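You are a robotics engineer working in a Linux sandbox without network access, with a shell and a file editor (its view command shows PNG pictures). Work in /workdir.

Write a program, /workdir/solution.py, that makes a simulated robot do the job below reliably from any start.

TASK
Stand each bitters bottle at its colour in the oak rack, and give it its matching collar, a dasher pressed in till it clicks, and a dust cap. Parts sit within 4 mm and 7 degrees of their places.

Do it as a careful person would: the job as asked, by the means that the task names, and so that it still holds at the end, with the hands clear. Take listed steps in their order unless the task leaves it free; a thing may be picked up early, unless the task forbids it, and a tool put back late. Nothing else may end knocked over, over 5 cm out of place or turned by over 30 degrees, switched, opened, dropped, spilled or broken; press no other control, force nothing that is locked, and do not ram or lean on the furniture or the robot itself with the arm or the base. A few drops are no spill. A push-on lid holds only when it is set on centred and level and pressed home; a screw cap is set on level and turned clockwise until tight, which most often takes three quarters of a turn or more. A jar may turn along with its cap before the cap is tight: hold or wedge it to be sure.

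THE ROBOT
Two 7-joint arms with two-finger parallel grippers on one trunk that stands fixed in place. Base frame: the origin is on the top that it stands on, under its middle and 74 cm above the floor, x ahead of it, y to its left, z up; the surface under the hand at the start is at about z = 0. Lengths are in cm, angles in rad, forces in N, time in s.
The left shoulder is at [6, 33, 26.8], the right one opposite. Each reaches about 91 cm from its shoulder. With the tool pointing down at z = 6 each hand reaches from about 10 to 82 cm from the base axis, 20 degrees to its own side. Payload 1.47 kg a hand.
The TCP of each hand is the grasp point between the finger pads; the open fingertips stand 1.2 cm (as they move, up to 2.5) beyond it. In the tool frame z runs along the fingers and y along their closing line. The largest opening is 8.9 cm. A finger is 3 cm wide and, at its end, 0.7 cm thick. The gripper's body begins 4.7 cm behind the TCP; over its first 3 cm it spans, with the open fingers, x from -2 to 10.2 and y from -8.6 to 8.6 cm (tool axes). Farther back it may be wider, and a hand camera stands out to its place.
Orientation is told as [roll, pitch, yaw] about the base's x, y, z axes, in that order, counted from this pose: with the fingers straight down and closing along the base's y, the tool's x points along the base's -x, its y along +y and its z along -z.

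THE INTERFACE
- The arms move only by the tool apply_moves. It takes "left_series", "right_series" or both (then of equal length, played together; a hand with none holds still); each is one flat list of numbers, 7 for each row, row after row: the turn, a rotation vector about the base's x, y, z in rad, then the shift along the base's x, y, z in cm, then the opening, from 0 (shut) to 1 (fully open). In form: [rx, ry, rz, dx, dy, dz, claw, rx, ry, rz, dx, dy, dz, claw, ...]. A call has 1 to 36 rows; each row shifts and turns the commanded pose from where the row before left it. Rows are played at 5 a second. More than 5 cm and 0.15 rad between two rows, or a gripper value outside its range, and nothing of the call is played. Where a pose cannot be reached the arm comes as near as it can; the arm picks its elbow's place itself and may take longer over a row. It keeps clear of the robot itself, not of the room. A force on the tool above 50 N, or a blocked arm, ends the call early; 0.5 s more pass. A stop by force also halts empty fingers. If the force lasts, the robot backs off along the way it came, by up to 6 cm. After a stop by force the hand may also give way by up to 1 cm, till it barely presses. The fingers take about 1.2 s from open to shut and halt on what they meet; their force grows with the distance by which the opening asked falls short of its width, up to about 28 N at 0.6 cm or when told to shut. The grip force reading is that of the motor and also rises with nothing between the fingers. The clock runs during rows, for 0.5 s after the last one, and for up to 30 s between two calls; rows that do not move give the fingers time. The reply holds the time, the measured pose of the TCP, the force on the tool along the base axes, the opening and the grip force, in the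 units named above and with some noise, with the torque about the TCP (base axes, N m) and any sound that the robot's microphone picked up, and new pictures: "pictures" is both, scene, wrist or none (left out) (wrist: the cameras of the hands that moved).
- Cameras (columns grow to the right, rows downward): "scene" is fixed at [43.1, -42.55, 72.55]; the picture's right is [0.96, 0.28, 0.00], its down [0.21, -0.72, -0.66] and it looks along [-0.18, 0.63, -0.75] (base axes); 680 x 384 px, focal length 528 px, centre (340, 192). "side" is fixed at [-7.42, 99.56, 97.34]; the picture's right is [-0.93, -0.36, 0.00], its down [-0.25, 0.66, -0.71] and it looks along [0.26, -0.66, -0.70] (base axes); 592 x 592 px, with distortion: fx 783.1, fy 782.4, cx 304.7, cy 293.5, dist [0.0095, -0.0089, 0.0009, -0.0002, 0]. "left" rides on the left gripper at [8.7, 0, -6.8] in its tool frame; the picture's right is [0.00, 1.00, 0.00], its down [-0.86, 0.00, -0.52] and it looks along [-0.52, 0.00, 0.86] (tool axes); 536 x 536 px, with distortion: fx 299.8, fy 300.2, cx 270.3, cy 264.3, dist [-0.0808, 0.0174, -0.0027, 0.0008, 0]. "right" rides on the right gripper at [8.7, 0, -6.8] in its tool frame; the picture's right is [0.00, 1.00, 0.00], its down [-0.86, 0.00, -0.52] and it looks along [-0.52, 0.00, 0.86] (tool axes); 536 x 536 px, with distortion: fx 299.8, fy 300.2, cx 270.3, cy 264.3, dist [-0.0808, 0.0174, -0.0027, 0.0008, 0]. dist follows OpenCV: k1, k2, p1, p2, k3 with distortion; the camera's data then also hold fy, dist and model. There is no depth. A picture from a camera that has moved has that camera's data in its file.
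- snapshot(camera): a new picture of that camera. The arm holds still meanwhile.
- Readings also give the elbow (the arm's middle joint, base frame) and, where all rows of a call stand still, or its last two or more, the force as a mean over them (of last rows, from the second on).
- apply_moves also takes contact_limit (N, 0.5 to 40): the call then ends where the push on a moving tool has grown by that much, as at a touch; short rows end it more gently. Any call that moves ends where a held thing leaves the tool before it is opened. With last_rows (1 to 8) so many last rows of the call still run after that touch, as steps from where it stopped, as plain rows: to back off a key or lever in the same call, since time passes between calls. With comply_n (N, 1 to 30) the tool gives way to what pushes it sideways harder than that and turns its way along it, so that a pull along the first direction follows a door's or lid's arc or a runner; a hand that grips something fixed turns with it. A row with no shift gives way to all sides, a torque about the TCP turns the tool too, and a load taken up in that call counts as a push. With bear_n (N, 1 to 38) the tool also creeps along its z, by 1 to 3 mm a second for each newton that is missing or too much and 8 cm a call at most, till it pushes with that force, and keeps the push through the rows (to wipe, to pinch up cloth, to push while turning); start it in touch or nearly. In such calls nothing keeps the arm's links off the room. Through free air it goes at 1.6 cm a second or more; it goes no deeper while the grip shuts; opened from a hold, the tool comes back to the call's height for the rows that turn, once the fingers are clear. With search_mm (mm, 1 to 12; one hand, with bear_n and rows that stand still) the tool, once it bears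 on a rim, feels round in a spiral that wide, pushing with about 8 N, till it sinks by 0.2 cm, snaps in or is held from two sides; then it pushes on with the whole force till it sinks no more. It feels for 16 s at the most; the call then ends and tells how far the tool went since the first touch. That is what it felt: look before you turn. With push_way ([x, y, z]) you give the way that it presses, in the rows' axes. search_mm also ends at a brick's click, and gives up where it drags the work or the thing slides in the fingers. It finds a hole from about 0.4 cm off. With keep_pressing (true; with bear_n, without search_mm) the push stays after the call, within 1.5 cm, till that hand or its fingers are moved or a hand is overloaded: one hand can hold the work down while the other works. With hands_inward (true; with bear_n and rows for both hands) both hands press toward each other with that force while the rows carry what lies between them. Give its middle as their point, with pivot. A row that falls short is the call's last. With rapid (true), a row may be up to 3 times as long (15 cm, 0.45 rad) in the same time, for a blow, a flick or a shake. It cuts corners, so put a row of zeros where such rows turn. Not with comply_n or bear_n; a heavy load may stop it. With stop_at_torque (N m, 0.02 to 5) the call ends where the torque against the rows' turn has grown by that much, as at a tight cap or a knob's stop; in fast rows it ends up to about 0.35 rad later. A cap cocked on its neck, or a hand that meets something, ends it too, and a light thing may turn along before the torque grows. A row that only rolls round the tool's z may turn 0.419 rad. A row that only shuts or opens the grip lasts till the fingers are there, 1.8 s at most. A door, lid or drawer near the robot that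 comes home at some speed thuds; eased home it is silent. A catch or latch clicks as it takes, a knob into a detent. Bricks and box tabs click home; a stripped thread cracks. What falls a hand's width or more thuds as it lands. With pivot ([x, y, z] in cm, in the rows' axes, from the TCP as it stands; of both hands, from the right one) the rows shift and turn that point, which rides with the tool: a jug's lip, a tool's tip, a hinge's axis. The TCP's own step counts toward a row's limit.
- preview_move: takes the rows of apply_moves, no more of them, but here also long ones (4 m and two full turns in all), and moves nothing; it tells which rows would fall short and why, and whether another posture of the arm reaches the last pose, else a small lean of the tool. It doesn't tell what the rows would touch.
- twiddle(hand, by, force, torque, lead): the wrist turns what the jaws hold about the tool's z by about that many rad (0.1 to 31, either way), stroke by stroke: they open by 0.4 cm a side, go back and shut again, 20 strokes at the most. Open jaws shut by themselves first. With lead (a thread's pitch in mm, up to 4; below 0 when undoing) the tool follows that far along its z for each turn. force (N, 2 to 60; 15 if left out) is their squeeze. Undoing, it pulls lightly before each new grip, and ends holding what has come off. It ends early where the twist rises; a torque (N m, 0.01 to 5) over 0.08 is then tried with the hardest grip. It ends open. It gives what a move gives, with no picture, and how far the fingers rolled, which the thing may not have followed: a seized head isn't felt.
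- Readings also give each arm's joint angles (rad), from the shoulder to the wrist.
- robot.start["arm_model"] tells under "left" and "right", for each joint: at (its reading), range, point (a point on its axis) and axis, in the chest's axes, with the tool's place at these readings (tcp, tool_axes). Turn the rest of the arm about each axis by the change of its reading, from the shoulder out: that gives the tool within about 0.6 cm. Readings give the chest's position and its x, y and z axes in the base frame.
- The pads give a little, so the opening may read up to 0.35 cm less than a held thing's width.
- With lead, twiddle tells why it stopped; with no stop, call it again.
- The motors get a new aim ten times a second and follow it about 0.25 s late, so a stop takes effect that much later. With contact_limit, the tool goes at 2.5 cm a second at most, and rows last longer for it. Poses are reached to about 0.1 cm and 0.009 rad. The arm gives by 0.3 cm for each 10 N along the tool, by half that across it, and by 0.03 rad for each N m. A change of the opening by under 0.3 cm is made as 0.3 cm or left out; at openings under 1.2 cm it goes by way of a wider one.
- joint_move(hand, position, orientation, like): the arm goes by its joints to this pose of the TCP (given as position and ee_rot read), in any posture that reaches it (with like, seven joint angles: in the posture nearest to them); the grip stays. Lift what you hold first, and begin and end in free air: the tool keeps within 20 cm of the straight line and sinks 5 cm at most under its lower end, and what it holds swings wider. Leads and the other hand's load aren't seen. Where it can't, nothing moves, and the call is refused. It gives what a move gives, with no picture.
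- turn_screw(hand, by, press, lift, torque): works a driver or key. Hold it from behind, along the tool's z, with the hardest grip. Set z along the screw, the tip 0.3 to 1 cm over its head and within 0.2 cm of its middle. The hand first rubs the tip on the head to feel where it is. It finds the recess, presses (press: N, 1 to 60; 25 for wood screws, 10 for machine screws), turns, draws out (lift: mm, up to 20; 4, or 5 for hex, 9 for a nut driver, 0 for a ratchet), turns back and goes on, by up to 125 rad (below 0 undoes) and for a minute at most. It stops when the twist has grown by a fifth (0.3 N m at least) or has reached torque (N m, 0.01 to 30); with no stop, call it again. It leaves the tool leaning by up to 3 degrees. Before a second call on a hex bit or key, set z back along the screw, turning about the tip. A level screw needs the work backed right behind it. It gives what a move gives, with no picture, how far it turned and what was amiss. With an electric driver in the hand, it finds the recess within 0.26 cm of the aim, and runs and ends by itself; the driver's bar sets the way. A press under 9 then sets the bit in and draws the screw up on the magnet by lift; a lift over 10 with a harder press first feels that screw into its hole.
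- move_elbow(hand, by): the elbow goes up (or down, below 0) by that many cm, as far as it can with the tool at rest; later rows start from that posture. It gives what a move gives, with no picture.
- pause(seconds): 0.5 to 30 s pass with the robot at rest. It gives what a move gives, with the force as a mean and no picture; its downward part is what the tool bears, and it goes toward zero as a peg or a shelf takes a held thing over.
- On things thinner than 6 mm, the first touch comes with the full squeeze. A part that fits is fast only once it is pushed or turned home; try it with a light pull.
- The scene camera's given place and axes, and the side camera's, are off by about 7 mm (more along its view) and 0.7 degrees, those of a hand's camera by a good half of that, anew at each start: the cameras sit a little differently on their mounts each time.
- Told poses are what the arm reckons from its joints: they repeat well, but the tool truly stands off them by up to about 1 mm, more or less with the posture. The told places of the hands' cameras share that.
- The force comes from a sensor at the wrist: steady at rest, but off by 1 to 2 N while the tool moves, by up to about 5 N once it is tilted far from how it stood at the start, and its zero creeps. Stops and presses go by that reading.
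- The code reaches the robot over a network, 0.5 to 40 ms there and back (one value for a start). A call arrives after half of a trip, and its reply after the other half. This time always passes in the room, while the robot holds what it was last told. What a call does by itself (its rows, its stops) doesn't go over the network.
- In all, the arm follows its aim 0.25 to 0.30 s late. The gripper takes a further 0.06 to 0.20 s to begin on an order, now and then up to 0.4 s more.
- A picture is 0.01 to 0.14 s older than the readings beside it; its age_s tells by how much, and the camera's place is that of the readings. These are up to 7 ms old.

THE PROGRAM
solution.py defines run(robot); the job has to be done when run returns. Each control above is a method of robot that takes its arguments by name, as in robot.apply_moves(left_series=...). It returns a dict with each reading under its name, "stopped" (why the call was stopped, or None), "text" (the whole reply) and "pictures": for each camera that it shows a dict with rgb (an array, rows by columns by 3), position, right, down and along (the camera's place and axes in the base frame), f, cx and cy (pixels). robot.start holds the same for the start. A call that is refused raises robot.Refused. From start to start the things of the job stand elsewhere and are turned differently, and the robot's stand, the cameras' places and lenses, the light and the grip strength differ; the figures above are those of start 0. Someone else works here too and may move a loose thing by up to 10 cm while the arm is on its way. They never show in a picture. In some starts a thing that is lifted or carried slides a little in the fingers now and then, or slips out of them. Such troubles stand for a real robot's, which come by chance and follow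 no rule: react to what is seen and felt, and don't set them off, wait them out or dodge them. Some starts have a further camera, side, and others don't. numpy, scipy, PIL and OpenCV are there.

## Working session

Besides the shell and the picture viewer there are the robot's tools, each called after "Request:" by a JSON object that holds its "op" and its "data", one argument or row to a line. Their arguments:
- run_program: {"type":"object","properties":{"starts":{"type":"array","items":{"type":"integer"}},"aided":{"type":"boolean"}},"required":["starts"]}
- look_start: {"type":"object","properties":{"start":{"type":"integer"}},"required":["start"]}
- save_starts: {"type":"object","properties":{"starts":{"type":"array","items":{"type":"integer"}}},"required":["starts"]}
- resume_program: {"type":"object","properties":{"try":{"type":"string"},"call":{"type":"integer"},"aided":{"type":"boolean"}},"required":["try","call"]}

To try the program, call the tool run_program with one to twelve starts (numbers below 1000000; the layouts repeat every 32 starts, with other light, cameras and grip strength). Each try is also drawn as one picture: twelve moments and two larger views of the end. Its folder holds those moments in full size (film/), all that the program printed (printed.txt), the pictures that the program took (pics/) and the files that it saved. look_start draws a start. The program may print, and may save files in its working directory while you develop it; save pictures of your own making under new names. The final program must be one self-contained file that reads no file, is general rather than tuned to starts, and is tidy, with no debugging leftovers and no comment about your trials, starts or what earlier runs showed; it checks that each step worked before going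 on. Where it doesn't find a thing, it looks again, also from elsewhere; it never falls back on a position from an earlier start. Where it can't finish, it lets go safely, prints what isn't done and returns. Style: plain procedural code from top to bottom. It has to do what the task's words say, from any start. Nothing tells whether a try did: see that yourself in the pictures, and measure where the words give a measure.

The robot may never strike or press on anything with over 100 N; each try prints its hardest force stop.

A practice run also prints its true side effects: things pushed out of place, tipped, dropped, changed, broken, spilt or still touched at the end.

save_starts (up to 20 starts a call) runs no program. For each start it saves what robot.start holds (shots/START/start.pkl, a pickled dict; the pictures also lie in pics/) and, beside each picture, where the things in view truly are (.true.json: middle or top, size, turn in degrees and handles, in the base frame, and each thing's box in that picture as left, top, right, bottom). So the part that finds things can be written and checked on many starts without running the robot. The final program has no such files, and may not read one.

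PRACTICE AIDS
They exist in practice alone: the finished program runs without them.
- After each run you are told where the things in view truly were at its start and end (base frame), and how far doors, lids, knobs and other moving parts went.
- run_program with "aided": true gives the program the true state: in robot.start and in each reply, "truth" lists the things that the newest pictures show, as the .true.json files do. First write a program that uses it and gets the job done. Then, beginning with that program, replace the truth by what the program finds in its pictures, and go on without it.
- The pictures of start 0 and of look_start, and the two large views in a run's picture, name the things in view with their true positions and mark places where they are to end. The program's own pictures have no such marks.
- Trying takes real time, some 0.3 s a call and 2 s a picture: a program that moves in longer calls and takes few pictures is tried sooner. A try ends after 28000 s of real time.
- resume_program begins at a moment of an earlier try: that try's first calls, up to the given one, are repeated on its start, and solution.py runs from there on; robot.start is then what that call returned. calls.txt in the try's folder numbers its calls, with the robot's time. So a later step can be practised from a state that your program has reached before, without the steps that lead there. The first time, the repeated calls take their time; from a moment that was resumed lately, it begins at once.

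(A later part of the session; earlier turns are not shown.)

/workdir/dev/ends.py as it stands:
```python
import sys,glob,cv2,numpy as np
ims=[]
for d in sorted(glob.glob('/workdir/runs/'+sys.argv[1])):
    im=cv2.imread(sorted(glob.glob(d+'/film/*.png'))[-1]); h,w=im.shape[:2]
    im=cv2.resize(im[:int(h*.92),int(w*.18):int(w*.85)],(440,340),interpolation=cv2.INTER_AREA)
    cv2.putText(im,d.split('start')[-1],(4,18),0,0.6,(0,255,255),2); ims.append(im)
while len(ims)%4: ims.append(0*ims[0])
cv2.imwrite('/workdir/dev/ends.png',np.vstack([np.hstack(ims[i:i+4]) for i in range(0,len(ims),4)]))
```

```bash
cd /workdir/dev; awk -F'[][|]' '$2>=809 && $2<=868' ../runs/019_start22/trace.txt | sed 's#/cork##g; s#views[0-9-]* [0-9]*s##' | cut -c1-190 | head -24; echo; awk -F'[][|]' '$3>=426 && $3<=433' ../runs/032_start1014/trace.txt | grep plan | cut -c1-170; sed -n '444,458p' ../runs/031_start1014/calls.txt | tr '\n' ';'; echo; sed -n '487,498p' ../runs/031_start1014/calls.txt | tr '\n' ';'; md5sum ../solution.py
```

```text
[809|464] try kind=dasher colour=red attempt=0 part=dasher@[26.99,37.47,1.48]a[-0.26,-0.79,0.56]s0.43
[809|464] examine  True dasher@[26.99,37.47,1.48]a[-0.26,-0.79,0.56]s0.43
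[809|465]   preview ["row 11 (row 11: the arm would meet the robot's body; short by 3.6 cm and 0.0 rad; another posture of the arm reaches the last pose)"]
[809|465] plan hold=None
[821|470] last target=dasher@[26.99,37.57,1.48]a[-0.26,-0.79,0.56]s0.51 d=[0.0,0.1,0.0] r=[0.0,0.0,0.0]
[830|475] pick  True dasher@[26.98,37.49,1.48]a[-0.27,-0.77,0.57]s0.43 w2.55
[837|477] carry  True z[-0.09,0.09,-0.99] x[0.71,0.71,0.0]
[844|480] put_down  [30.56,-3.39,1.28]
[844|480] loosen  [30.56,-3.39,1.28]
[868|492] look_for  wanted {('cup', 'copper'): 1} odd: dasher@[29.52,-3.35,1.26]a[-0.7,-0.71,-0.0]s0.50
[868|492] try kind=dasher colour=red attempt=1 part=dasher@[29.52,-3.35,1.26]a[-0.7,-0.71,-0.0]s0.50

[720|430] plan hold=cost3.56 z[0.02,-0.39,-0.92] x[0.51,0.8,-0.33] grip[0.46,0.0,2.57][-0.97,-0.0,-0.26] w2.6/4.0
444 767.6 s apply_moves;445 768.4 s apply_moves;446 771.2 s apply_moves;447 772.7 s apply_moves;448 776.4 s apply_moves;449 778.0 s apply_moves;450 779.7 s apply_moves;451 779.8 s preview_move;452 785.4 s apply_moves;453 786.2 s apply_moves;454 786.2 s preview_move;455 791.0 s apply_moves;456 791.7 s apply_moves;457 791.8 s preview_move;458 799.0 s apply_moves;
487 870.6 s apply_moves;488 870.6 s preview_move;489 875.4 s apply_moves;490 876.2 s apply_moves;491 876.2 s preview_move;492 883.4 s apply_moves;493 884.1 s apply_moves;494 884.2 s preview_move;495 889.8 s apply_moves;496 890.5 s apply_moves;497 893.1 s preview_move;498 898.9 s apply_moves;85cb4fd10c105f0c9c895d0ca7fdcb1e  ../solution.py
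```

Request:
{"op": "run_program", "data": {
  "starts": [1024,1025,1026,1027,1028,1029,1030,1031,1032,1033,1034,1035]
}}

```text
start 1024: the program ran to its end; ended at 1027 s after 576 calls; force stops 0; side effects: none; picture: runs/033_start1024/film.png
truly, at the start (base frame, cm): oak bitters rack middle [46.5, 16.1, 1.7], turned -89.0 degrees; red bitters bottle middle [29.4, -1.3, 5.2], turned 105.0 degrees; red collar middle [34.3, 17.2, 2.5], turned -92.0 degrees; black dust cap middle [22.7, 32.8, 2.9], turned -162.0 degrees; orange bitters bottle middle [38.6, -10.4, 5.2], turned -89.0 degrees; orange collar middle [32.1, 39.5, 1.5], turned 72.0 degrees; black dust cap middle [18.4, 24.6, 1.1], turned -90.0 degrees; yellow bitters bottle middle [32.0, -9.6, 5.2], turned -121.0 degrees; yellow collar middle [35.2, 10.0, 2.5], turned 24.0 degrees; black dust cap middle [13.8, 21.1, 1.1], turned -6.0 degrees; green bitters bottle middle [14.4, -8.3, 5.2], turned -79.0 degrees; green collar middle [34.5, 23.2, 2.5], turned -92.0 degrees; black dust cap middle [16.6, 11.5, 1.1], turned 30.0 degrees; purple bitters bottle middle [36.1, 3.1, 5.2], turned -69.0 degrees; purple collar middle [34.7, 29.2, 2.5], turned -92.0 degrees; black dust cap middle [15.0, 3.2, 1.1], turned 13.0 degrees
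truly, at the end (base frame, cm): oak bitters rack middle [46.5, 16.1, 1.7], turned -89.0 degrees; red bitters bottle middle [47.3, 29.3, 6.4], turned 174.0 degrees; red collar middle [47.3, 29.3, 9.9], turned -62.0 degrees; black dust cap middle [47.3, 29.3, 13.7], turned -163.0 degrees; orange bitters bottle middle [47.3, 22.7, 6.4], turned -44.0 degrees; orange collar middle [47.3, 22.7, 9.9], turned -28.0 degrees; black dust cap middle [47.5, 3.0, 13.7], turned -135.0 degrees; yellow bitters bottle middle [47.4, 16.1, 6.4], turned -87.0 degrees; yellow collar middle [47.4, 16.1, 9.9], turned 40.0 degrees; black dust cap middle [47.6, 9.6, 13.7], turned 23.0 degrees; green bitters bottle middle [47.5, 9.6, 6.4], turned -34.0 degrees; green collar middle [47.6, 9.5, 9.9], turned -107.0 degrees; black dust cap middle [47.4, 16.1, 13.7], turned 76.0 degrees; purple bitters bottle middle [47.6, 2.9, 6.4], turned -54.0 degrees; purple collar middle [47.6, 2.8, 9.9], turned -122.0 degrees; black dust cap middle [47.4, 22.7, 13.7], turned 73.0 degrees
All five bottles are complete.

start 1025: the program ran to its end; ended at 849 s after 513 calls; force stops 0; side effects: none; picture: runs/033_start1025/film.png
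truly, at the start (base frame, cm): oak bitters rack middle [44.5, 17.9, 1.7], turned -91.0 degrees; red bitters bottle middle [22.3, 2.4, 5.2], turned -119.0 degrees; red collar middle [34.5, 25.5, 2.5], turned -90.0 degrees; black dust cap middle [16.7, 43.4, 1.1], turned -177.0 degrees; orange bitters bottle middle [32.4, 0.1, 5.2], turned -109.0 degrees; orange collar middle [33.2, 48.1, 0.7], turned 17.0 degrees; black dust cap middle [24.7, 35.2, 2.9], turned 104.0 degrees; yellow bitters bottle middle [27.1, 10.4, 5.2], turned -43.0 degrees; yellow collar middle [35.6, 20.1, 2.5], turned -36.0 degrees; black dust cap middle [19.5, 29.2, 1.1], turned -67.0 degrees; green bitters bottle middle [12.7, 14.2, 5.2], turned -4.0 degrees; green collar middle [33.8, 30.1, 2.5], turned 19.0 degrees; black dust cap middle [18.9, 22.6, 1.1], turned 68.0 degrees; purple bitters bottle middle [34.0, 6.4, 5.2], turned -89.0 degrees; purple collar middle [36.2, 37.1, 2.5], turned -72.0 degrees; black dust cap middle [14.6, 19.8, 1.1], turned 45.0 degrees
truly, at the end (base frame, cm): oak bitters rack middle [44.5, 17.9, 1.7], turned -91.0 degrees; red bitters bottle middle [45.6, 31.1, 6.4], turned -60.0 degrees; red collar middle [45.7, 31.1, 9.9], turned -75.0 degrees; black dust cap middle [45.2, 4.7, 13.7], turned 108.0 degrees; orange bitters bottle middle [45.5, 24.5, 6.4], turned -63.0 degrees; orange collar middle [45.5, 24.4, 9.9], turned -29.0 degrees; black dust cap middle [45.5, 24.5, 13.7], turned 89.0 degrees; yellow bitters bottle middle [45.4, 17.9, 6.4], turned -12.0 degrees; yellow collar middle [45.5, 17.9, 9.9], turned -36.0 degrees; black dust cap middle [45.6, 31.1, 13.7], turned -37.0 degrees; green bitters bottle middle [45.3, 11.4, 6.4], turned 41.0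 degrees; green collar middle [45.4, 11.3, 9.9], turned -11.0 degrees; black dust cap middle [45.3, 11.4, 13.7], turned 39.0 degrees; purple bitters bottle middle [45.1, 4.7, 6.4], turned -75.0 degrees; purple collar middle [45.1, 4.7, 9.9], turned -117.0 degrees; black dust cap middle [45.4, 17.9, 13.7], turned 75.0 degrees
All five bottles are complete.

start 1026: the program ran to its end; ended at 972 s after 553 calls; force stops 0; side effects: none; picture: runs/033_start1026/film.png
truly, at the start (base frame, cm): oak bitters rack middle [46.0, 13.5, 1.7], turned -87.0 degrees; red bitters bottle middle [27.9, -10.1, 5.2], turned -179.0 degrees; red collar middle [36.3, 18.3, 2.5], turned -89.0 degrees; black dust cap middle [21.7, 33.1, 1.1], turned 109.0 degrees; orange bitters bottle middle [37.9, -8.4, 5.2], turned -76.0 degrees; orange collar middle [36.1, 36.3, 2.5], turned -89.0 degrees; black dust cap middle [17.2, 25.7, 1.1], turned -42.0 degrees; yellow bitters bottle middle [16.6, 0.6, 5.2], turned -101.0 degrees; yellow collar middle [36.4, 12.3, 2.5], turned -89.0 degrees; black dust cap middle [26.0, 25.3, 2.9], turned -120.0 degrees; green bitters bottle middle [21.3, -8.1, 5.2], turned -25.0 degrees; green collar middle [36.3, 24.3, 2.5], turned -89.0 degrees; black dust cap middle [17.7, 14.8, 0.8], turned 83.0 degrees; purple bitters bottle middle [35.0, 3.9, 5.2], turned -79.0 degrees; purple collar middle [36.2, 30.3, 2.5], turned -89.0 degrees; black dust cap middle [14.7, 7.0, 1.1], turned -26.0 degrees
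truly, at the end (base frame, cm): oak bitters rack middle [46.1, 13.5, 1.7], turned -87.0 degrees; red bitters bottle middle [46.3, 26.7, 6.4], turned -118.0 degrees; red collar middle [46.2, 26.8, 9.9], turned -60.0 degrees; black dust cap middle [47.3, 6.9, 13.7], turned 79.0 degrees; orange bitters bottle middle [46.7, 20.1, 6.4], turned -31.0 degrees; orange collar middle [46.6, 20.2, 9.9], turned -118.0 degrees; black dust cap middle [47.0, 13.5, 13.7], turned -42.0 degrees; yellow bitters bottle middle [46.9, 13.6, 6.4], turned -55.0 degrees; yellow collar middle [46.9, 13.5, 9.9], turned -74.0 degrees; black dust cap middle [47.8, 0.3, 13.7], turned -136.0 degrees; green bitters bottle middle [47.3, 6.9, 6.4], turned 21.0 degrees; green collar middle [47.4, 6.8, 9.9], turned -104.0 degrees; black dust cap middle [46.2, 26.7, 13.7], turned 53.0 degrees; purple bitters bottle middle [47.8, 0.4, 6.4], turned -79.0 degrees; purple collar middle [47.8, 0.3, 9.9], turned -120.0 degrees; black dust cap middle [46.7, 20.1, 13.7], turned 35.0 degrees
All five bottles are complete.

start 1027: the program ran to its end; ended at 892 s after 530 calls; force stops 0; side effects: none; picture: runs/033_start1027/film.png
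truly, at the start (base frame, cm): oak bitters rack middle [45.6, 14.2, 1.7], turned -93.0 degrees; red bitters bottle middle [32.3, -5.1, 5.2], turned 170.0 degrees; red collar middle [35.1, 14.8, 2.5], turned -169.0 degrees; black dust cap middle [27.2, 37.4, 1.1], turned 135.0 degrees; orange bitters bottle middle [43.2, -8.2, 5.2], turned -150.0 degrees; orange collar middle [34.5, 33.5, 2.5], turned -90.0 degrees; black dust cap middle [25.6, 27.7, 2.9], turned -177.0 degrees; yellow bitters bottle middle [25.2, 0.6, 5.2], turned -89.0 degrees; yellow collar middle [38.7, 9.6, 0.7], turned -90.0 degrees; black dust cap middle [16.1, 19.8, 1.1], turned 142.0 degrees; green bitters bottle middle [15.1, -6.6, 5.2], turned -164.0 degrees; green collar middle [34.5, 21.5, 2.5], turned -90.0 degrees; black dust cap middle [14.9, 15.1, 1.1], turned -168.0 degrees; purple bitters bottle middle [35.1, 2.3, 5.2], turned -105.0 degrees; purple collar middle [36.0, 27.1, 2.5], turned -167.0 degrees; black dust cap middle [18.7, 9.6, 1.1], turned 159.0 degrees
truly, at the end (base frame, cm): oak bitters rack middle [45.6, 14.2, 1.7], turned -93.0 degrees; red bitters bottle middle [47.2, 27.3, 6.4], turned -146.0 degrees; red collar middle [47.2, 27.2, 9.9], turned -138.0 degrees; black dust cap middle [47.2, 27.2, 13.7], turned 120.0 degrees; orange bitters bottle middle [46.8, 20.6, 6.4], turned -120.0 degrees; orange collar middle [46.9, 20.6, 9.9], turned -107.0 degrees; black dust cap middle [46.9, 20.6, 13.7], turned -177.0 degrees; yellow bitters bottle middle [46.6, 14.1, 6.4], turned -59.0 degrees; yellow collar middle [46.6, 14.0, 9.9], turned -45.0 degrees; black dust cap middle [46.1, 7.6, 13.7], turned 171.0 degrees; green bitters bottle middle [46.1, 7.5, 6.4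], turned -119.0 degrees; green collar middle [46.2, 7.5, 9.9], turned -104.0 degrees; black dust cap middle [46.5, 14.1, 13.7], turned -138.0 degrees; purple bitters bottle middle [45.9, 0.9, 6.4], turned -90.0 degrees; purple collar middle [46.0, 0.8, 9.9], turned 164.0 degrees; black dust cap middle [45.9, 0.9, 13.7], turned -171.0 degrees
All five bottles are complete.

start 1028: the program ran to its end; ended at 942 s after 554 calls; force stops 0; side effects: none; picture: runs/033_start1028/film.png
truly, at the start (base frame, cm): oak bitters rack middle [46.3, 25.0, 1.7], turned -90.0 degrees; red bitters bottle middle [29.7, 11.2, 5.2], turned 0.0 degrees; red collar middle [34.5, 25.5, 2.5], turned -90.0 degrees; black dust cap middle [16.7, 40.0, 1.1], turned 59.0 degrees; orange bitters bottle middle [34.3, -0.5, 5.2], turned 33.0 degrees; orange collar middle [37.8, 44.9, 1.5], turned 104.0 degrees; black dust cap middle [17.6, 35.1, 1.1], turned 109.0 degrees; yellow bitters bottle middle [20.2, 11.4, 5.2], turned -101.0 degrees; yellow collar middle [36.3, 20.7, 2.5], turned 116.0 degrees; black dust cap middle [24.3, 27.0, 2.9], turned -61.0 degrees; green bitters bottle middle [26.8, 2.1, 5.2], turned 115.0 degrees; green collar middle [34.5, 31.5, 2.5], turned -90.0 degrees; black dust cap middle [17.5, 23.6, 1.1], turned -22.0 degrees; purple bitters bottle middle [36.0, 8.0, 5.2], turned -87.0 degrees; purple collar middle [34.5, 37.5, 2.5], turned -90.0 degrees; black dust cap middle [25.5, 20.4, 2.9], turned 81.0 degrees
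truly, at the end (base frame, cm): oak bitters rack middle [46.3, 25.0, 1.7], turned -90.0 degrees; red bitters bottle middle [47.3, 38.2, 6.4], turned 46.0 degrees; red collar middle [47.4, 38.2, 9.9], turned -74.0 degrees; black dust cap middle [47.3, 11.9, 13.7], turned -2.0 degrees; orange bitters bottle middle [47.3, 31.6, 6.4], turned 78.0 degrees; orange collar middle [47.4, 31.6, 9.9], turned 91.0 degrees; black dust cap middle [47.3, 18.4, 13.7], turned 64.0 degrees; yellow bitters bottle middle [47.2, 24.9, 6.4], turned -56.0 degrees; yellow collar middle [47.2, 24.9, 9.9], turned 131.0 degrees; black dust cap middle [47.2, 25.0, 13.7], turned -61.0 degrees; green bitters bottle middle [47.2, 18.4, 6.4], turned 160.0 degrees; green collar middle [47.3, 18.4, 9.9], turned -105.0 degrees; black dust cap middle [47.2, 38.3, 13.7], turned 22.0 degrees; purple bitters bottle middle [47.3, 11.8, 6.4], turned -73.0 degrees; purple collar middle [47.3, 11.8, 9.9], turned -120.0 degrees; black dust cap middle [47.3, 31.6, 13.7], turned 96.0 degrees
All five bottles are complete.

start 1029: the program ran to its end; ended at 966 s after 575 calls; force stops 0; side effects: none; picture: runs/033_start1029/film.png
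truly, at the start (base frame, cm): oak bitters rack middle [44.7, 16.5, 1.7], turned -92.0 degrees; red bitters bottle middle [29.8, -4.4, 5.2], turned 16.0 degrees; red collar middle [34.5, 15.5, 2.5], turned -90.0 degrees; black dust cap middle [24.2, 30.7, 2.9], turned -89.0 degrees; orange bitters bottle middle [39.1, -9.8, 5.2], turned 89.0 degrees; orange collar middle [34.5, 33.5, 2.5], turned -90.0 degrees; black dust cap middle [14.7, 26.5, 1.1], turned -57.0 degrees; yellow bitters bottle middle [19.3, -3.7, 5.2], turned 178.0 degrees; yellow collar middle [33.6, 8.5, 2.5], turned -31.0 degrees; black dust cap middle [25.2, 20.7, 2.9], turned 32.0 degrees; green bitters bottle middle [27.9, -11.2, 5.2], turned 85.0 degrees; green collar middle [34.5, 21.5, 2.5], turned -90.0 degrees; black dust cap middle [19.5, 18.1, 1.1], turned 24.0 degrees; purple bitters bottle middle [34.4, 1.9, 5.2], turned -90.0 degrees; purple collar middle [34.5, 27.5, 2.5], turned -90.0 degrees; black dust cap middle [19.3, 13.6, 1.1], turned -89.0 degrees
truly, at the end (base frame, cm): oak bitters rack middle [44.7, 16.5, 1.7], turned -92.0 degrees; red bitters bottle middle [46.1, 29.7, 6.4], turned 76.0 degrees; red collar middle [46.2, 29.7, 9.9], turned -60.0 degrees; black dust cap middle [45.9, 23.0, 13.7], turned -104.0 degrees; orange bitters bottle middle [45.9, 23.0, 6.4], turned 133.0 degrees; orange collar middle [46.0, 23.0, 9.9], turned -105.0 degrees; black dust cap middle [45.6, 16.4, 13.7], turned -57.0 degrees; yellow bitters bottle middle [45.6, 16.4, 6.4], turned -137.0 degrees; yellow collar middle [45.7, 16.4, 9.9], turned -16.0 degrees; black dust cap middle [45.3, 3.2, 13.7], turned 32.0 degrees; green bitters bottle middle [45.5, 9.8, 6.4], turned 115.0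 degrees; green collar middle [45.5, 9.8, 9.9], turned -102.0 degrees; black dust cap middle [46.1, 29.7, 13.7], turned 24.0 degrees; purple bitters bottle middle [45.3, 3.2, 6.4], turned -75.0 degrees; purple collar middle [45.3, 3.2, 9.9], turned -121.0 degrees; black dust cap middle [45.4, 9.8, 13.7], turned -118.0 degrees
All five bottles are complete.

start 1030: the program ran to its end; ended at 1249 s after 682 calls; force stops 0; side effects: none; picture: runs/033_start1030/film.png
truly, at the start (base frame, cm): oak bitters rack middle [44.6, 11.0, 1.7], turned 88.0 degrees; red bitters bottle middle [26.7, -2.0, 5.2], turned -91.0 degrees; red collar middle [34.4, 13.7, 2.5], turned -92.0 degrees; black dust cap middle [20.3, 32.4, 0.8], turned 108.0 degrees; orange bitters bottle middle [35.9, -8.3, 5.2], turned -84.0 degrees; orange collar middle [42.8, 34.6, 0.7], turned 124.0 degrees; black dust cap middle [24.6, 28.0, 2.9], turned -17.0 degrees; yellow bitters bottle middle [9.5, 6.5, 5.2], turned -1.0 degrees; yellow collar middle [34.1, 7.7, 2.5], turned -92.0 degrees; black dust cap middle [22.7, 17.3, 2.9], turned -105.0 degrees; green bitters bottle middle [17.0, -3.8, 5.2], turned -116.0 degrees; green collar middle [34.6, 19.7, 2.5], turned -92.0 degrees; black dust cap middle [19.2, 15.5, 0.9], turned 85.0 degrees; purple bitters bottle middle [33.5, -1.2, 5.2], turned -93.0 degrees; purple collar middle [34.8, 25.7, 2.5], turned -92.0 degrees; black dust cap middle [16.4, 10.9, 1.1], turned -135.0 degrees
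truly, at the end (base frame, cm): oak bitters rack middle [44.7, 11.0, 1.7], turned 88.0 degrees; red bitters bottle middle [43.3, -2.2, 6.4], turned -76.0 degrees; red collar middle [43.4, -2.2, 9.9], turned -92.0 degrees; black dust cap middle [43.6, 4.5, 13.7], turned 15.0 degrees; orange bitters bottle middle [43.6, 4.4, 6.4], turned -69.0 degrees; orange collar middle [43.6, 4.3, 9.9], turned 79.0 degrees; black dust cap middle [44.0, 17.4, 13.7], turned -17.0 degrees; yellow bitters bottle middle [43.8, 10.9, 6.4], turned 43.0 degrees; yellow collar middle [43.8, 10.9, 9.9], turned -78.0 degrees; black dust cap middle [43.7, 10.9, 13.7], turned -91.0 degrees; green bitters bottle middle [44.0, 17.5, 6.4], turned -57.0 degrees; green collar middle [44.0, 17.6, 9.9], turned -92.0 degrees; black dust cap middle [43.3, -2.3, 13.7], turned 81.0 degrees; purple bitters bottle middle [44.3, 24.2, 6.4], turned -49.0 degrees; purple collar middle [44.3, 24.2, 9.9], turned -93.0 degrees; black dust cap middle [44.3, 24.1, 13.7], turned -90.0 degrees
All five bottles are complete.

start 1031: the program ran to its end; ended at 1060 s after 607 calls; force stops 0; side effects: none; picture: runs/033_start1031/film.png
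truly, at the start (base frame, cm): oak bitters rack middle [44.7, 16.8, 1.7], turned -92.0 degrees; red bitters bottle middle [28.8, -3.7, 5.2], turned -84.0 degrees; red collar middle [35.6, 14.5, 2.5], turned -43.0 degrees; black dust cap middle [16.9, 39.3, 1.1], turned 28.0 degrees; orange bitters bottle middle [39.5, -9.5, 5.2], turned -144.0 degrees; orange collar middle [38.1, 37.7, 0.7], turned -41.0 degrees; black dust cap middle [17.0, 25.3, 1.1], turned 23.0 degrees; yellow bitters bottle middle [14.7, 4.2, 5.2], turned 121.0 degrees; yellow collar middle [34.5, 9.2, 2.5], turned -91.0 degrees; black dust cap middle [23.7, 21.3, 2.9], turned -91.0 degrees; green bitters bottle middle [21.1, -6.1, 5.2], turned 41.0 degrees; green collar middle [34.7, 21.2, 2.5], turned -91.0 degrees; black dust cap middle [14.2, 18.6, 1.1], turned 178.0 degrees; purple bitters bottle middle [35.6, -1.5, 5.2], turned -103.0 degrees; purple collar middle [33.8, 31.4, 2.5], turned -88.0 degrees; black dust cap middle [18.2, 12.5, 1.1], turned -157.0 degrees
truly, at the end (base frame, cm): oak bitters rack middle [44.7, 16.8, 1.7], turned -92.0 degrees; red bitters bottle middle [46.2, 30.0, 6.4], turned -24.0 degrees; red collar middle [46.2, 30.0, 9.9], turned -13.0 degrees; black dust cap middle [46.0, 23.3, 13.7], turned -33.0 degrees; orange bitters bottle middle [45.9, 23.3, 6.4], turned -99.0 degrees; orange collar middle [46.0, 23.2, 9.9], turned -56.0 degrees; black dust cap middle [46.2, 30.0, 13.7], turned 66.0 degrees; yellow bitters bottle middle [45.7, 16.8, 6.4], turned 165.0 degrees; yellow collar middle [45.8, 16.8, 9.9], turned -76.0 degrees; black dust cap middle [45.2, 3.6, 13.7], turned -91.0 degrees; green bitters bottle middle [45.5, 10.2, 6.4], turned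 85.0 degrees; green collar middle [45.6, 10.1, 9.9], turned -106.0 degrees; black dust cap middle [45.8, 16.7, 13.7], turned -46.0 degrees; purple bitters bottle middle [45.1, 3.6, 6.4], turned -88.0 degrees; purple collar middle [45.2, 3.6, 9.9], turned -118.0 degrees; black dust cap middle [45.5, 10.2, 13.7], turned -142.0 degrees
All five bottles are complete.
On the way: a part slipped out of the fingers; a part slipped out of the fingers.

start 1032: the program ran to its end; ended at 1148 s after 649 calls; force stops 0; side effects: none; picture: runs/033_start1032/film.png
truly, at the start (base frame, cm): oak bitters rack middle [46.0, 34.6, 1.7], turned -88.0 degrees; red bitters bottle middle [29.3, 16.2, 5.2], turned 124.0 degrees; red collar middle [35.3, 36.7, 2.5], turned -88.0 degrees; black dust cap middle [14.7, 53.1, 1.1], turned 20.0 degrees; orange bitters bottle middle [39.1, 10.4, 5.2], turned -49.0 degrees; orange collar middle [40.3, 54.9, 1.5], turned -51.0 degrees; black dust cap middle [14.5, 46.3, 1.1], turned 55.0 degrees; yellow bitters bottle middle [20.2, 22.0, 5.2], turned -46.0 degrees; yellow collar middle [35.5, 30.7, 2.5], turned -88.0 degrees; black dust cap middle [20.3, 41.8, 0.8], turned 96.0 degrees; green bitters bottle middle [14.4, 11.4, 5.2], turned -180.0 degrees; green collar middle [35.1, 42.7, 2.5], turned -88.0 degrees; black dust cap middle [22.3, 38.5, 2.9], turned 84.0 degrees; purple bitters bottle middle [36.7, 18.1, 5.2], turned -80.0 degrees; purple collar middle [33.9, 48.1, 2.5], turned -100.0 degrees; black dust cap middle [19.8, 30.1, 1.1], turned 133.0 degrees
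truly, at the end (base frame, cm): oak bitters rack middle [46.0, 34.6, 1.7], turned -88.0 degrees; red bitters bottle middle [46.5, 47.8, 6.4], turned -176.0 degrees; red collar middle [46.5, 47.8, 9.9], turned -73.0 degrees; black dust cap middle [46.9, 34.7, 13.7], turned -40.0 degrees; orange bitters bottle middle [46.7, 41.2, 6.4], turned -1.0 degrees; orange collar middle [46.8, 41.2, 9.9], turned 161.0 degrees; black dust cap middle [47.4, 21.5, 13.7], turned -50.0 degrees; yellow bitters bottle middle [46.9, 34.6, 6.4], turned -34.0 degrees; yellow collar middle [47.0, 34.6, 9.9], turned -103.0 degrees; black dust cap middle [46.7, 41.3, 13.7], turned -120.0 degrees; green bitters bottle middle [47.2, 28.1, 6.4], turned -120.0 degrees; green collar middle [47.2, 28.1, 9.9], turned -117.0 degrees; black dust cap middle [47.2, 28.1, 13.7], turned 55.0 degrees; purple bitters bottle middle [47.4, 21.5, 6.4], turned -64.0 degrees; purple collar middle [47.4, 21.5, 9.9], turned -145.0 degrees; black dust cap middle [46.5, 47.9, 13.7], turned 31.0 degrees
All five bottles are complete.

start 1033: the program ran to its end; ended at 912 s after 542 calls; force stops 0; side effects: none; picture: runs/033_start1033/film.png
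truly, at the start (base frame, cm): oak bitters rack middle [45.8, 11.7, 1.7], turned -88.0 degrees; red bitters bottle middle [32.2, -6.3, 5.2], turned -53.0 degrees; red collar middle [36.3, 14.8, 2.5], turned -163.0 degrees; black dust cap middle [19.7, 34.5, 1.1], turned -136.0 degrees; orange bitters bottle middle [42.0, -9.4, 5.2], turned -92.0 degrees; orange collar middle [34.5, 33.5, 2.5], turned -90.0 degrees; black dust cap middle [16.7, 30.9, 1.1], turned -156.0 degrees; yellow bitters bottle middle [24.2, -4.8, 5.2], turned -100.0 degrees; yellow collar middle [37.6, 5.8, 1.4], turned -130.0 degrees; black dust cap middle [19.6, 22.3, 1.1], turned -23.0 degrees; green bitters bottle middle [11.8, -3.1, 5.2], turned -93.0 degrees; green collar middle [37.7, 19.1, 1.5], turned -64.0 degrees; black dust cap middle [17.4, 13.0, 1.1], turned 108.0 degrees; purple bitters bottle middle [33.9, 1.2, 5.2], turned -91.0 degrees; purple collar middle [34.5, 27.5, 2.5], turned -90.0 degrees; black dust cap middle [14.6, 4.9, 1.1], turned 77.0 degrees
truly, at the end (base frame, cm): oak bitters rack middle [45.8, 11.7, 1.7], turned -88.0 degrees; red bitters bottle middle [46.3, 24.9, 6.4], turned -8.0 degrees; red collar middle [46.4, 24.8, 9.9], turned -149.0 degrees; black dust cap middle [46.5, 18.5, 13.7], turned -151.0 degrees; orange bitters bottle middle [46.5, 18.4, 6.4], turned -62.0 degrees; orange collar middle [46.5, 18.4, 9.9], turned -105.0 degrees; black dust cap middle [46.8, 11.7, 13.7], turned 173.0 degrees; yellow bitters bottle middle [46.8, 11.7, 6.4], turned -70.0 degrees; yellow collar middle [46.8, 11.7, 9.9], turned 131.0 degrees; black dust cap middle [47.1, -1.4, 13.7], turned -53.0 degrees; green bitters bottle middle [46.9, 5.1, 6.4],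 turned -78.0 degrees; green collar middle [47.0, 5.1, 9.9], turned -36.0 degrees; black dust cap middle [47.0, 5.1, 13.7], turned 138.0 degrees; purple bitters bottle middle [47.1, -1.4, 6.4], turned -76.0 degrees; purple collar middle [47.2, -1.5, 9.9], turned -120.0 degrees; black dust cap middle [46.4, 24.9, 13.7], turned 137.0 degrees
All five bottles are complete.

start 1034: the program ran to its end; ended at 971 s after 564 calls; force stops 0; side effects: none; picture: runs/033_start1034/film.png
truly, at the start (base frame, cm): oak bitters rack middle [45.4, 25.4, 1.7], turned -86.0 degrees; red bitters bottle middle [26.9, 2.1, 5.2], turned -129.0 degrees; red collar middle [34.5, 25.5, 2.5], turned -90.0 degrees; black dust cap middle [18.9, 45.5, 1.1], turned 174.0 degrees; orange bitters bottle middle [37.4, 1.3, 5.2], turned -109.0 degrees; orange collar middle [38.3, 47.4, 1.5], turned 153.0 degrees; black dust cap middle [22.0, 35.1, 2.9], turned 3.0 degrees; yellow bitters bottle middle [23.5, 10.4, 5.2], turned -78.0 degrees; yellow collar middle [35.7, 18.8, 2.5], turned 2.0 degrees; black dust cap middle [16.5, 30.3, 1.1], turned -141.0 degrees; green bitters bottle middle [5.8, 10.3, 5.2], turned -49.0 degrees; green collar middle [33.7, 30.7, 2.5], turned 83.0 degrees; black dust cap middle [19.2, 25.0, 1.1], turned -125.0 degrees; purple bitters bottle middle [36.3, 9.4, 5.2], turned -90.0 degrees; purple collar middle [34.5, 37.5, 2.5], turned -90.0 degrees; black dust cap middle [21.4, 17.6, 2.9], turned 13.0 degrees
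truly, at the end (base frame, cm): oak bitters rack middle [45.4, 25.4, 1.7], turned -86.0 degrees; red bitters bottle middle [45.3, 38.7, 6.4], turned -69.0 degrees; red collar middle [45.4, 38.7, 9.9], turned -59.0 degrees; black dust cap middle [47.3, 12.3, 13.7], turned 100.0 degrees; orange bitters bottle middle [45.8, 32.0, 6.4], turned -64.0 degrees; orange collar middle [45.9, 32.1, 9.9], turned 93.0 degrees; black dust cap middle [45.9, 32.0, 13.7], turned 3.0 degrees; yellow bitters bottle middle [46.4, 25.5, 6.4], turned -33.0 degrees; yellow collar middle [46.4, 25.5, 9.9], turned 18.0 degrees; black dust cap middle [46.4, 25.6, 13.7], turned -171.0 degrees; green bitters bottle middle [46.8, 18.9, 6.4], turned 26.0 degrees; green collar middle [46.9, 18.9, 9.9], turned 76.0 degrees; black dust cap middle [45.3, 38.7, 13.7], turned -95.0 degrees; purple bitters bottle middle [47.4, 12.3, 6.4], turned -75.0 degrees; purple collar middle [47.4, 12.3, 9.9], turned -120.0 degrees; black dust cap middle [46.8, 19.0, 13.7], turned 42.0 degrees
All five bottles are complete.

start 1035: the program ran to its end; ended at 1229 s after 684 calls; force stops 0; side effects: none; picture: runs/033_start1035/film.png
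truly, at the start (base frame, cm): oak bitters rack middle [45.4, 24.0, 1.7], turned -90.0 degrees; red bitters bottle middle [28.5, 11.7, 5.2], turned -101.0 degrees; red collar middle [34.5, 25.5, 2.5], turned -90.0 degrees; black dust cap middle [14.9, 44.7, 1.1], turned 26.0 degrees; orange bitters bottle middle [43.4, -1.1, 5.2], turned 82.0 degrees; orange collar middle [36.4, 48.2, 1.4], turned -17.0 degrees; black dust cap middle [17.6, 35.3, 1.1], turned 100.0 degrees; yellow bitters bottle middle [18.6, 12.0, 5.2], turned -117.0 degrees; yellow collar middle [38.2, 18.9, 1.4], turned 92.0 degrees; black dust cap middle [16.7, 31.6, 1.1], turned -17.0 degrees; green bitters bottle middle [13.6, 2.1, 5.2], turned 69.0 degrees; green collar middle [36.1, 30.3, 2.5], turned 108.0 degrees; black dust cap middle [13.5, 25.5, 1.1], turned 30.0 degrees; purple bitters bottle middle [36.3, 6.5, 5.2], turned -95.0 degrees; purple collar middle [34.5, 37.5, 2.5], turned -90.0 degrees; black dust cap middle [15.8, 21.0, 1.1], turned -145.0 degrees
truly, at the end (base frame, cm): oak bitters rack middle [45.4, 24.0, 1.7], turned -90.0 degrees; red bitters bottle middle [46.5, 37.1, 6.4], turned -52.0 degrees; red collar middle [46.6, 37.1, 9.9], turned -69.0 degrees; black dust cap middle [46.4, 17.3, 13.7], turned -64.0 degrees; orange bitters bottle middle [46.4, 30.5, 6.4], turned 126.0 degrees; orange collar middle [46.5, 30.5, 9.9], turned 10.0 degrees; black dust cap middle [46.5, 30.5, 13.7], turned 72.0 degrees; yellow bitters bottle middle [46.5, 24.0, 6.4], turned -72.0 degrees; yellow collar middle [46.5, 24.0, 9.9], turned 19.0 degrees; black dust cap middle [46.6, 37.2, 13.7], turned 43.0 degrees; green bitters bottle middle [46.3, 17.3, 6.4], turned 132.0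 degrees; green collar middle [46.3, 17.4, 9.9], turned 94.0 degrees; black dust cap middle [46.4, 10.7, 13.7], turned 60.0 degrees; purple bitters bottle middle [46.3, 10.7, 6.4], turned -80.0 degrees; purple collar middle [46.4, 10.7, 9.9], turned -135.0 degrees; black dust cap middle [46.5, 23.9, 13.7], turned -145.0 degrees
All five bottles are complete.
On the way: a part slipped out of the fingers; a part slipped out of the fingers.
```

```bash
cd /workdir/dev; md5sum ../solution.py ../runs/03[13]_*/solution.py | cut -d' ' -f1 | sort | uniq -c; grep -H "On the way\|Not done" ../runs/03[13]_*/printed.txt | sed 's#../runs/##; s#/printed.txt##'; grep -l "All five" ../runs/03[13]_*/printed.txt | wc -l; python3 ends.py '033_*'; python3 -c "
import cv2
im=cv2.imread('/workdir/dev/ends.png'); cv2.imwrite('/workdir/dev/ends_small.png',cv2.resize(im,None,fx=0.8,fy=0.8,interpolation=cv2.INTER_AREA))"
```

```text
     25 85cb4fd10c105f0c9c895d0ca7fdcb1e
031_start1014:On the way: a part slipped out of the fingers; something was heard to fall.
031_start1022:On the way: a part slipped out of the fingers.
033_start1031:On the way: a part slipped out of the fingers; a part slipped out of the fingers.
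033_start1035:On the way: a part slipped out of the fingers; a part slipped out of the fingers.
24
```

View /workdir/dev/ends_small.png

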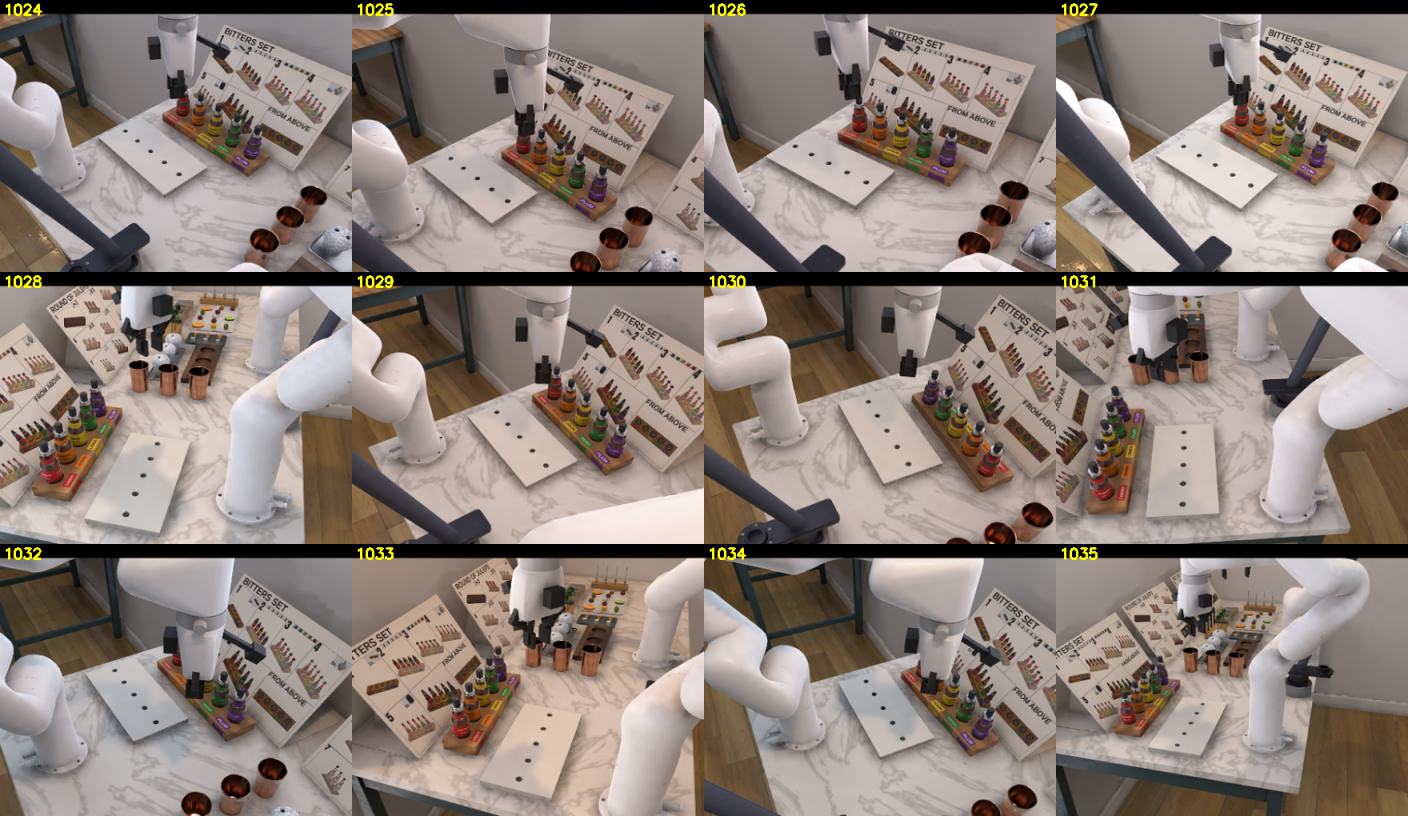

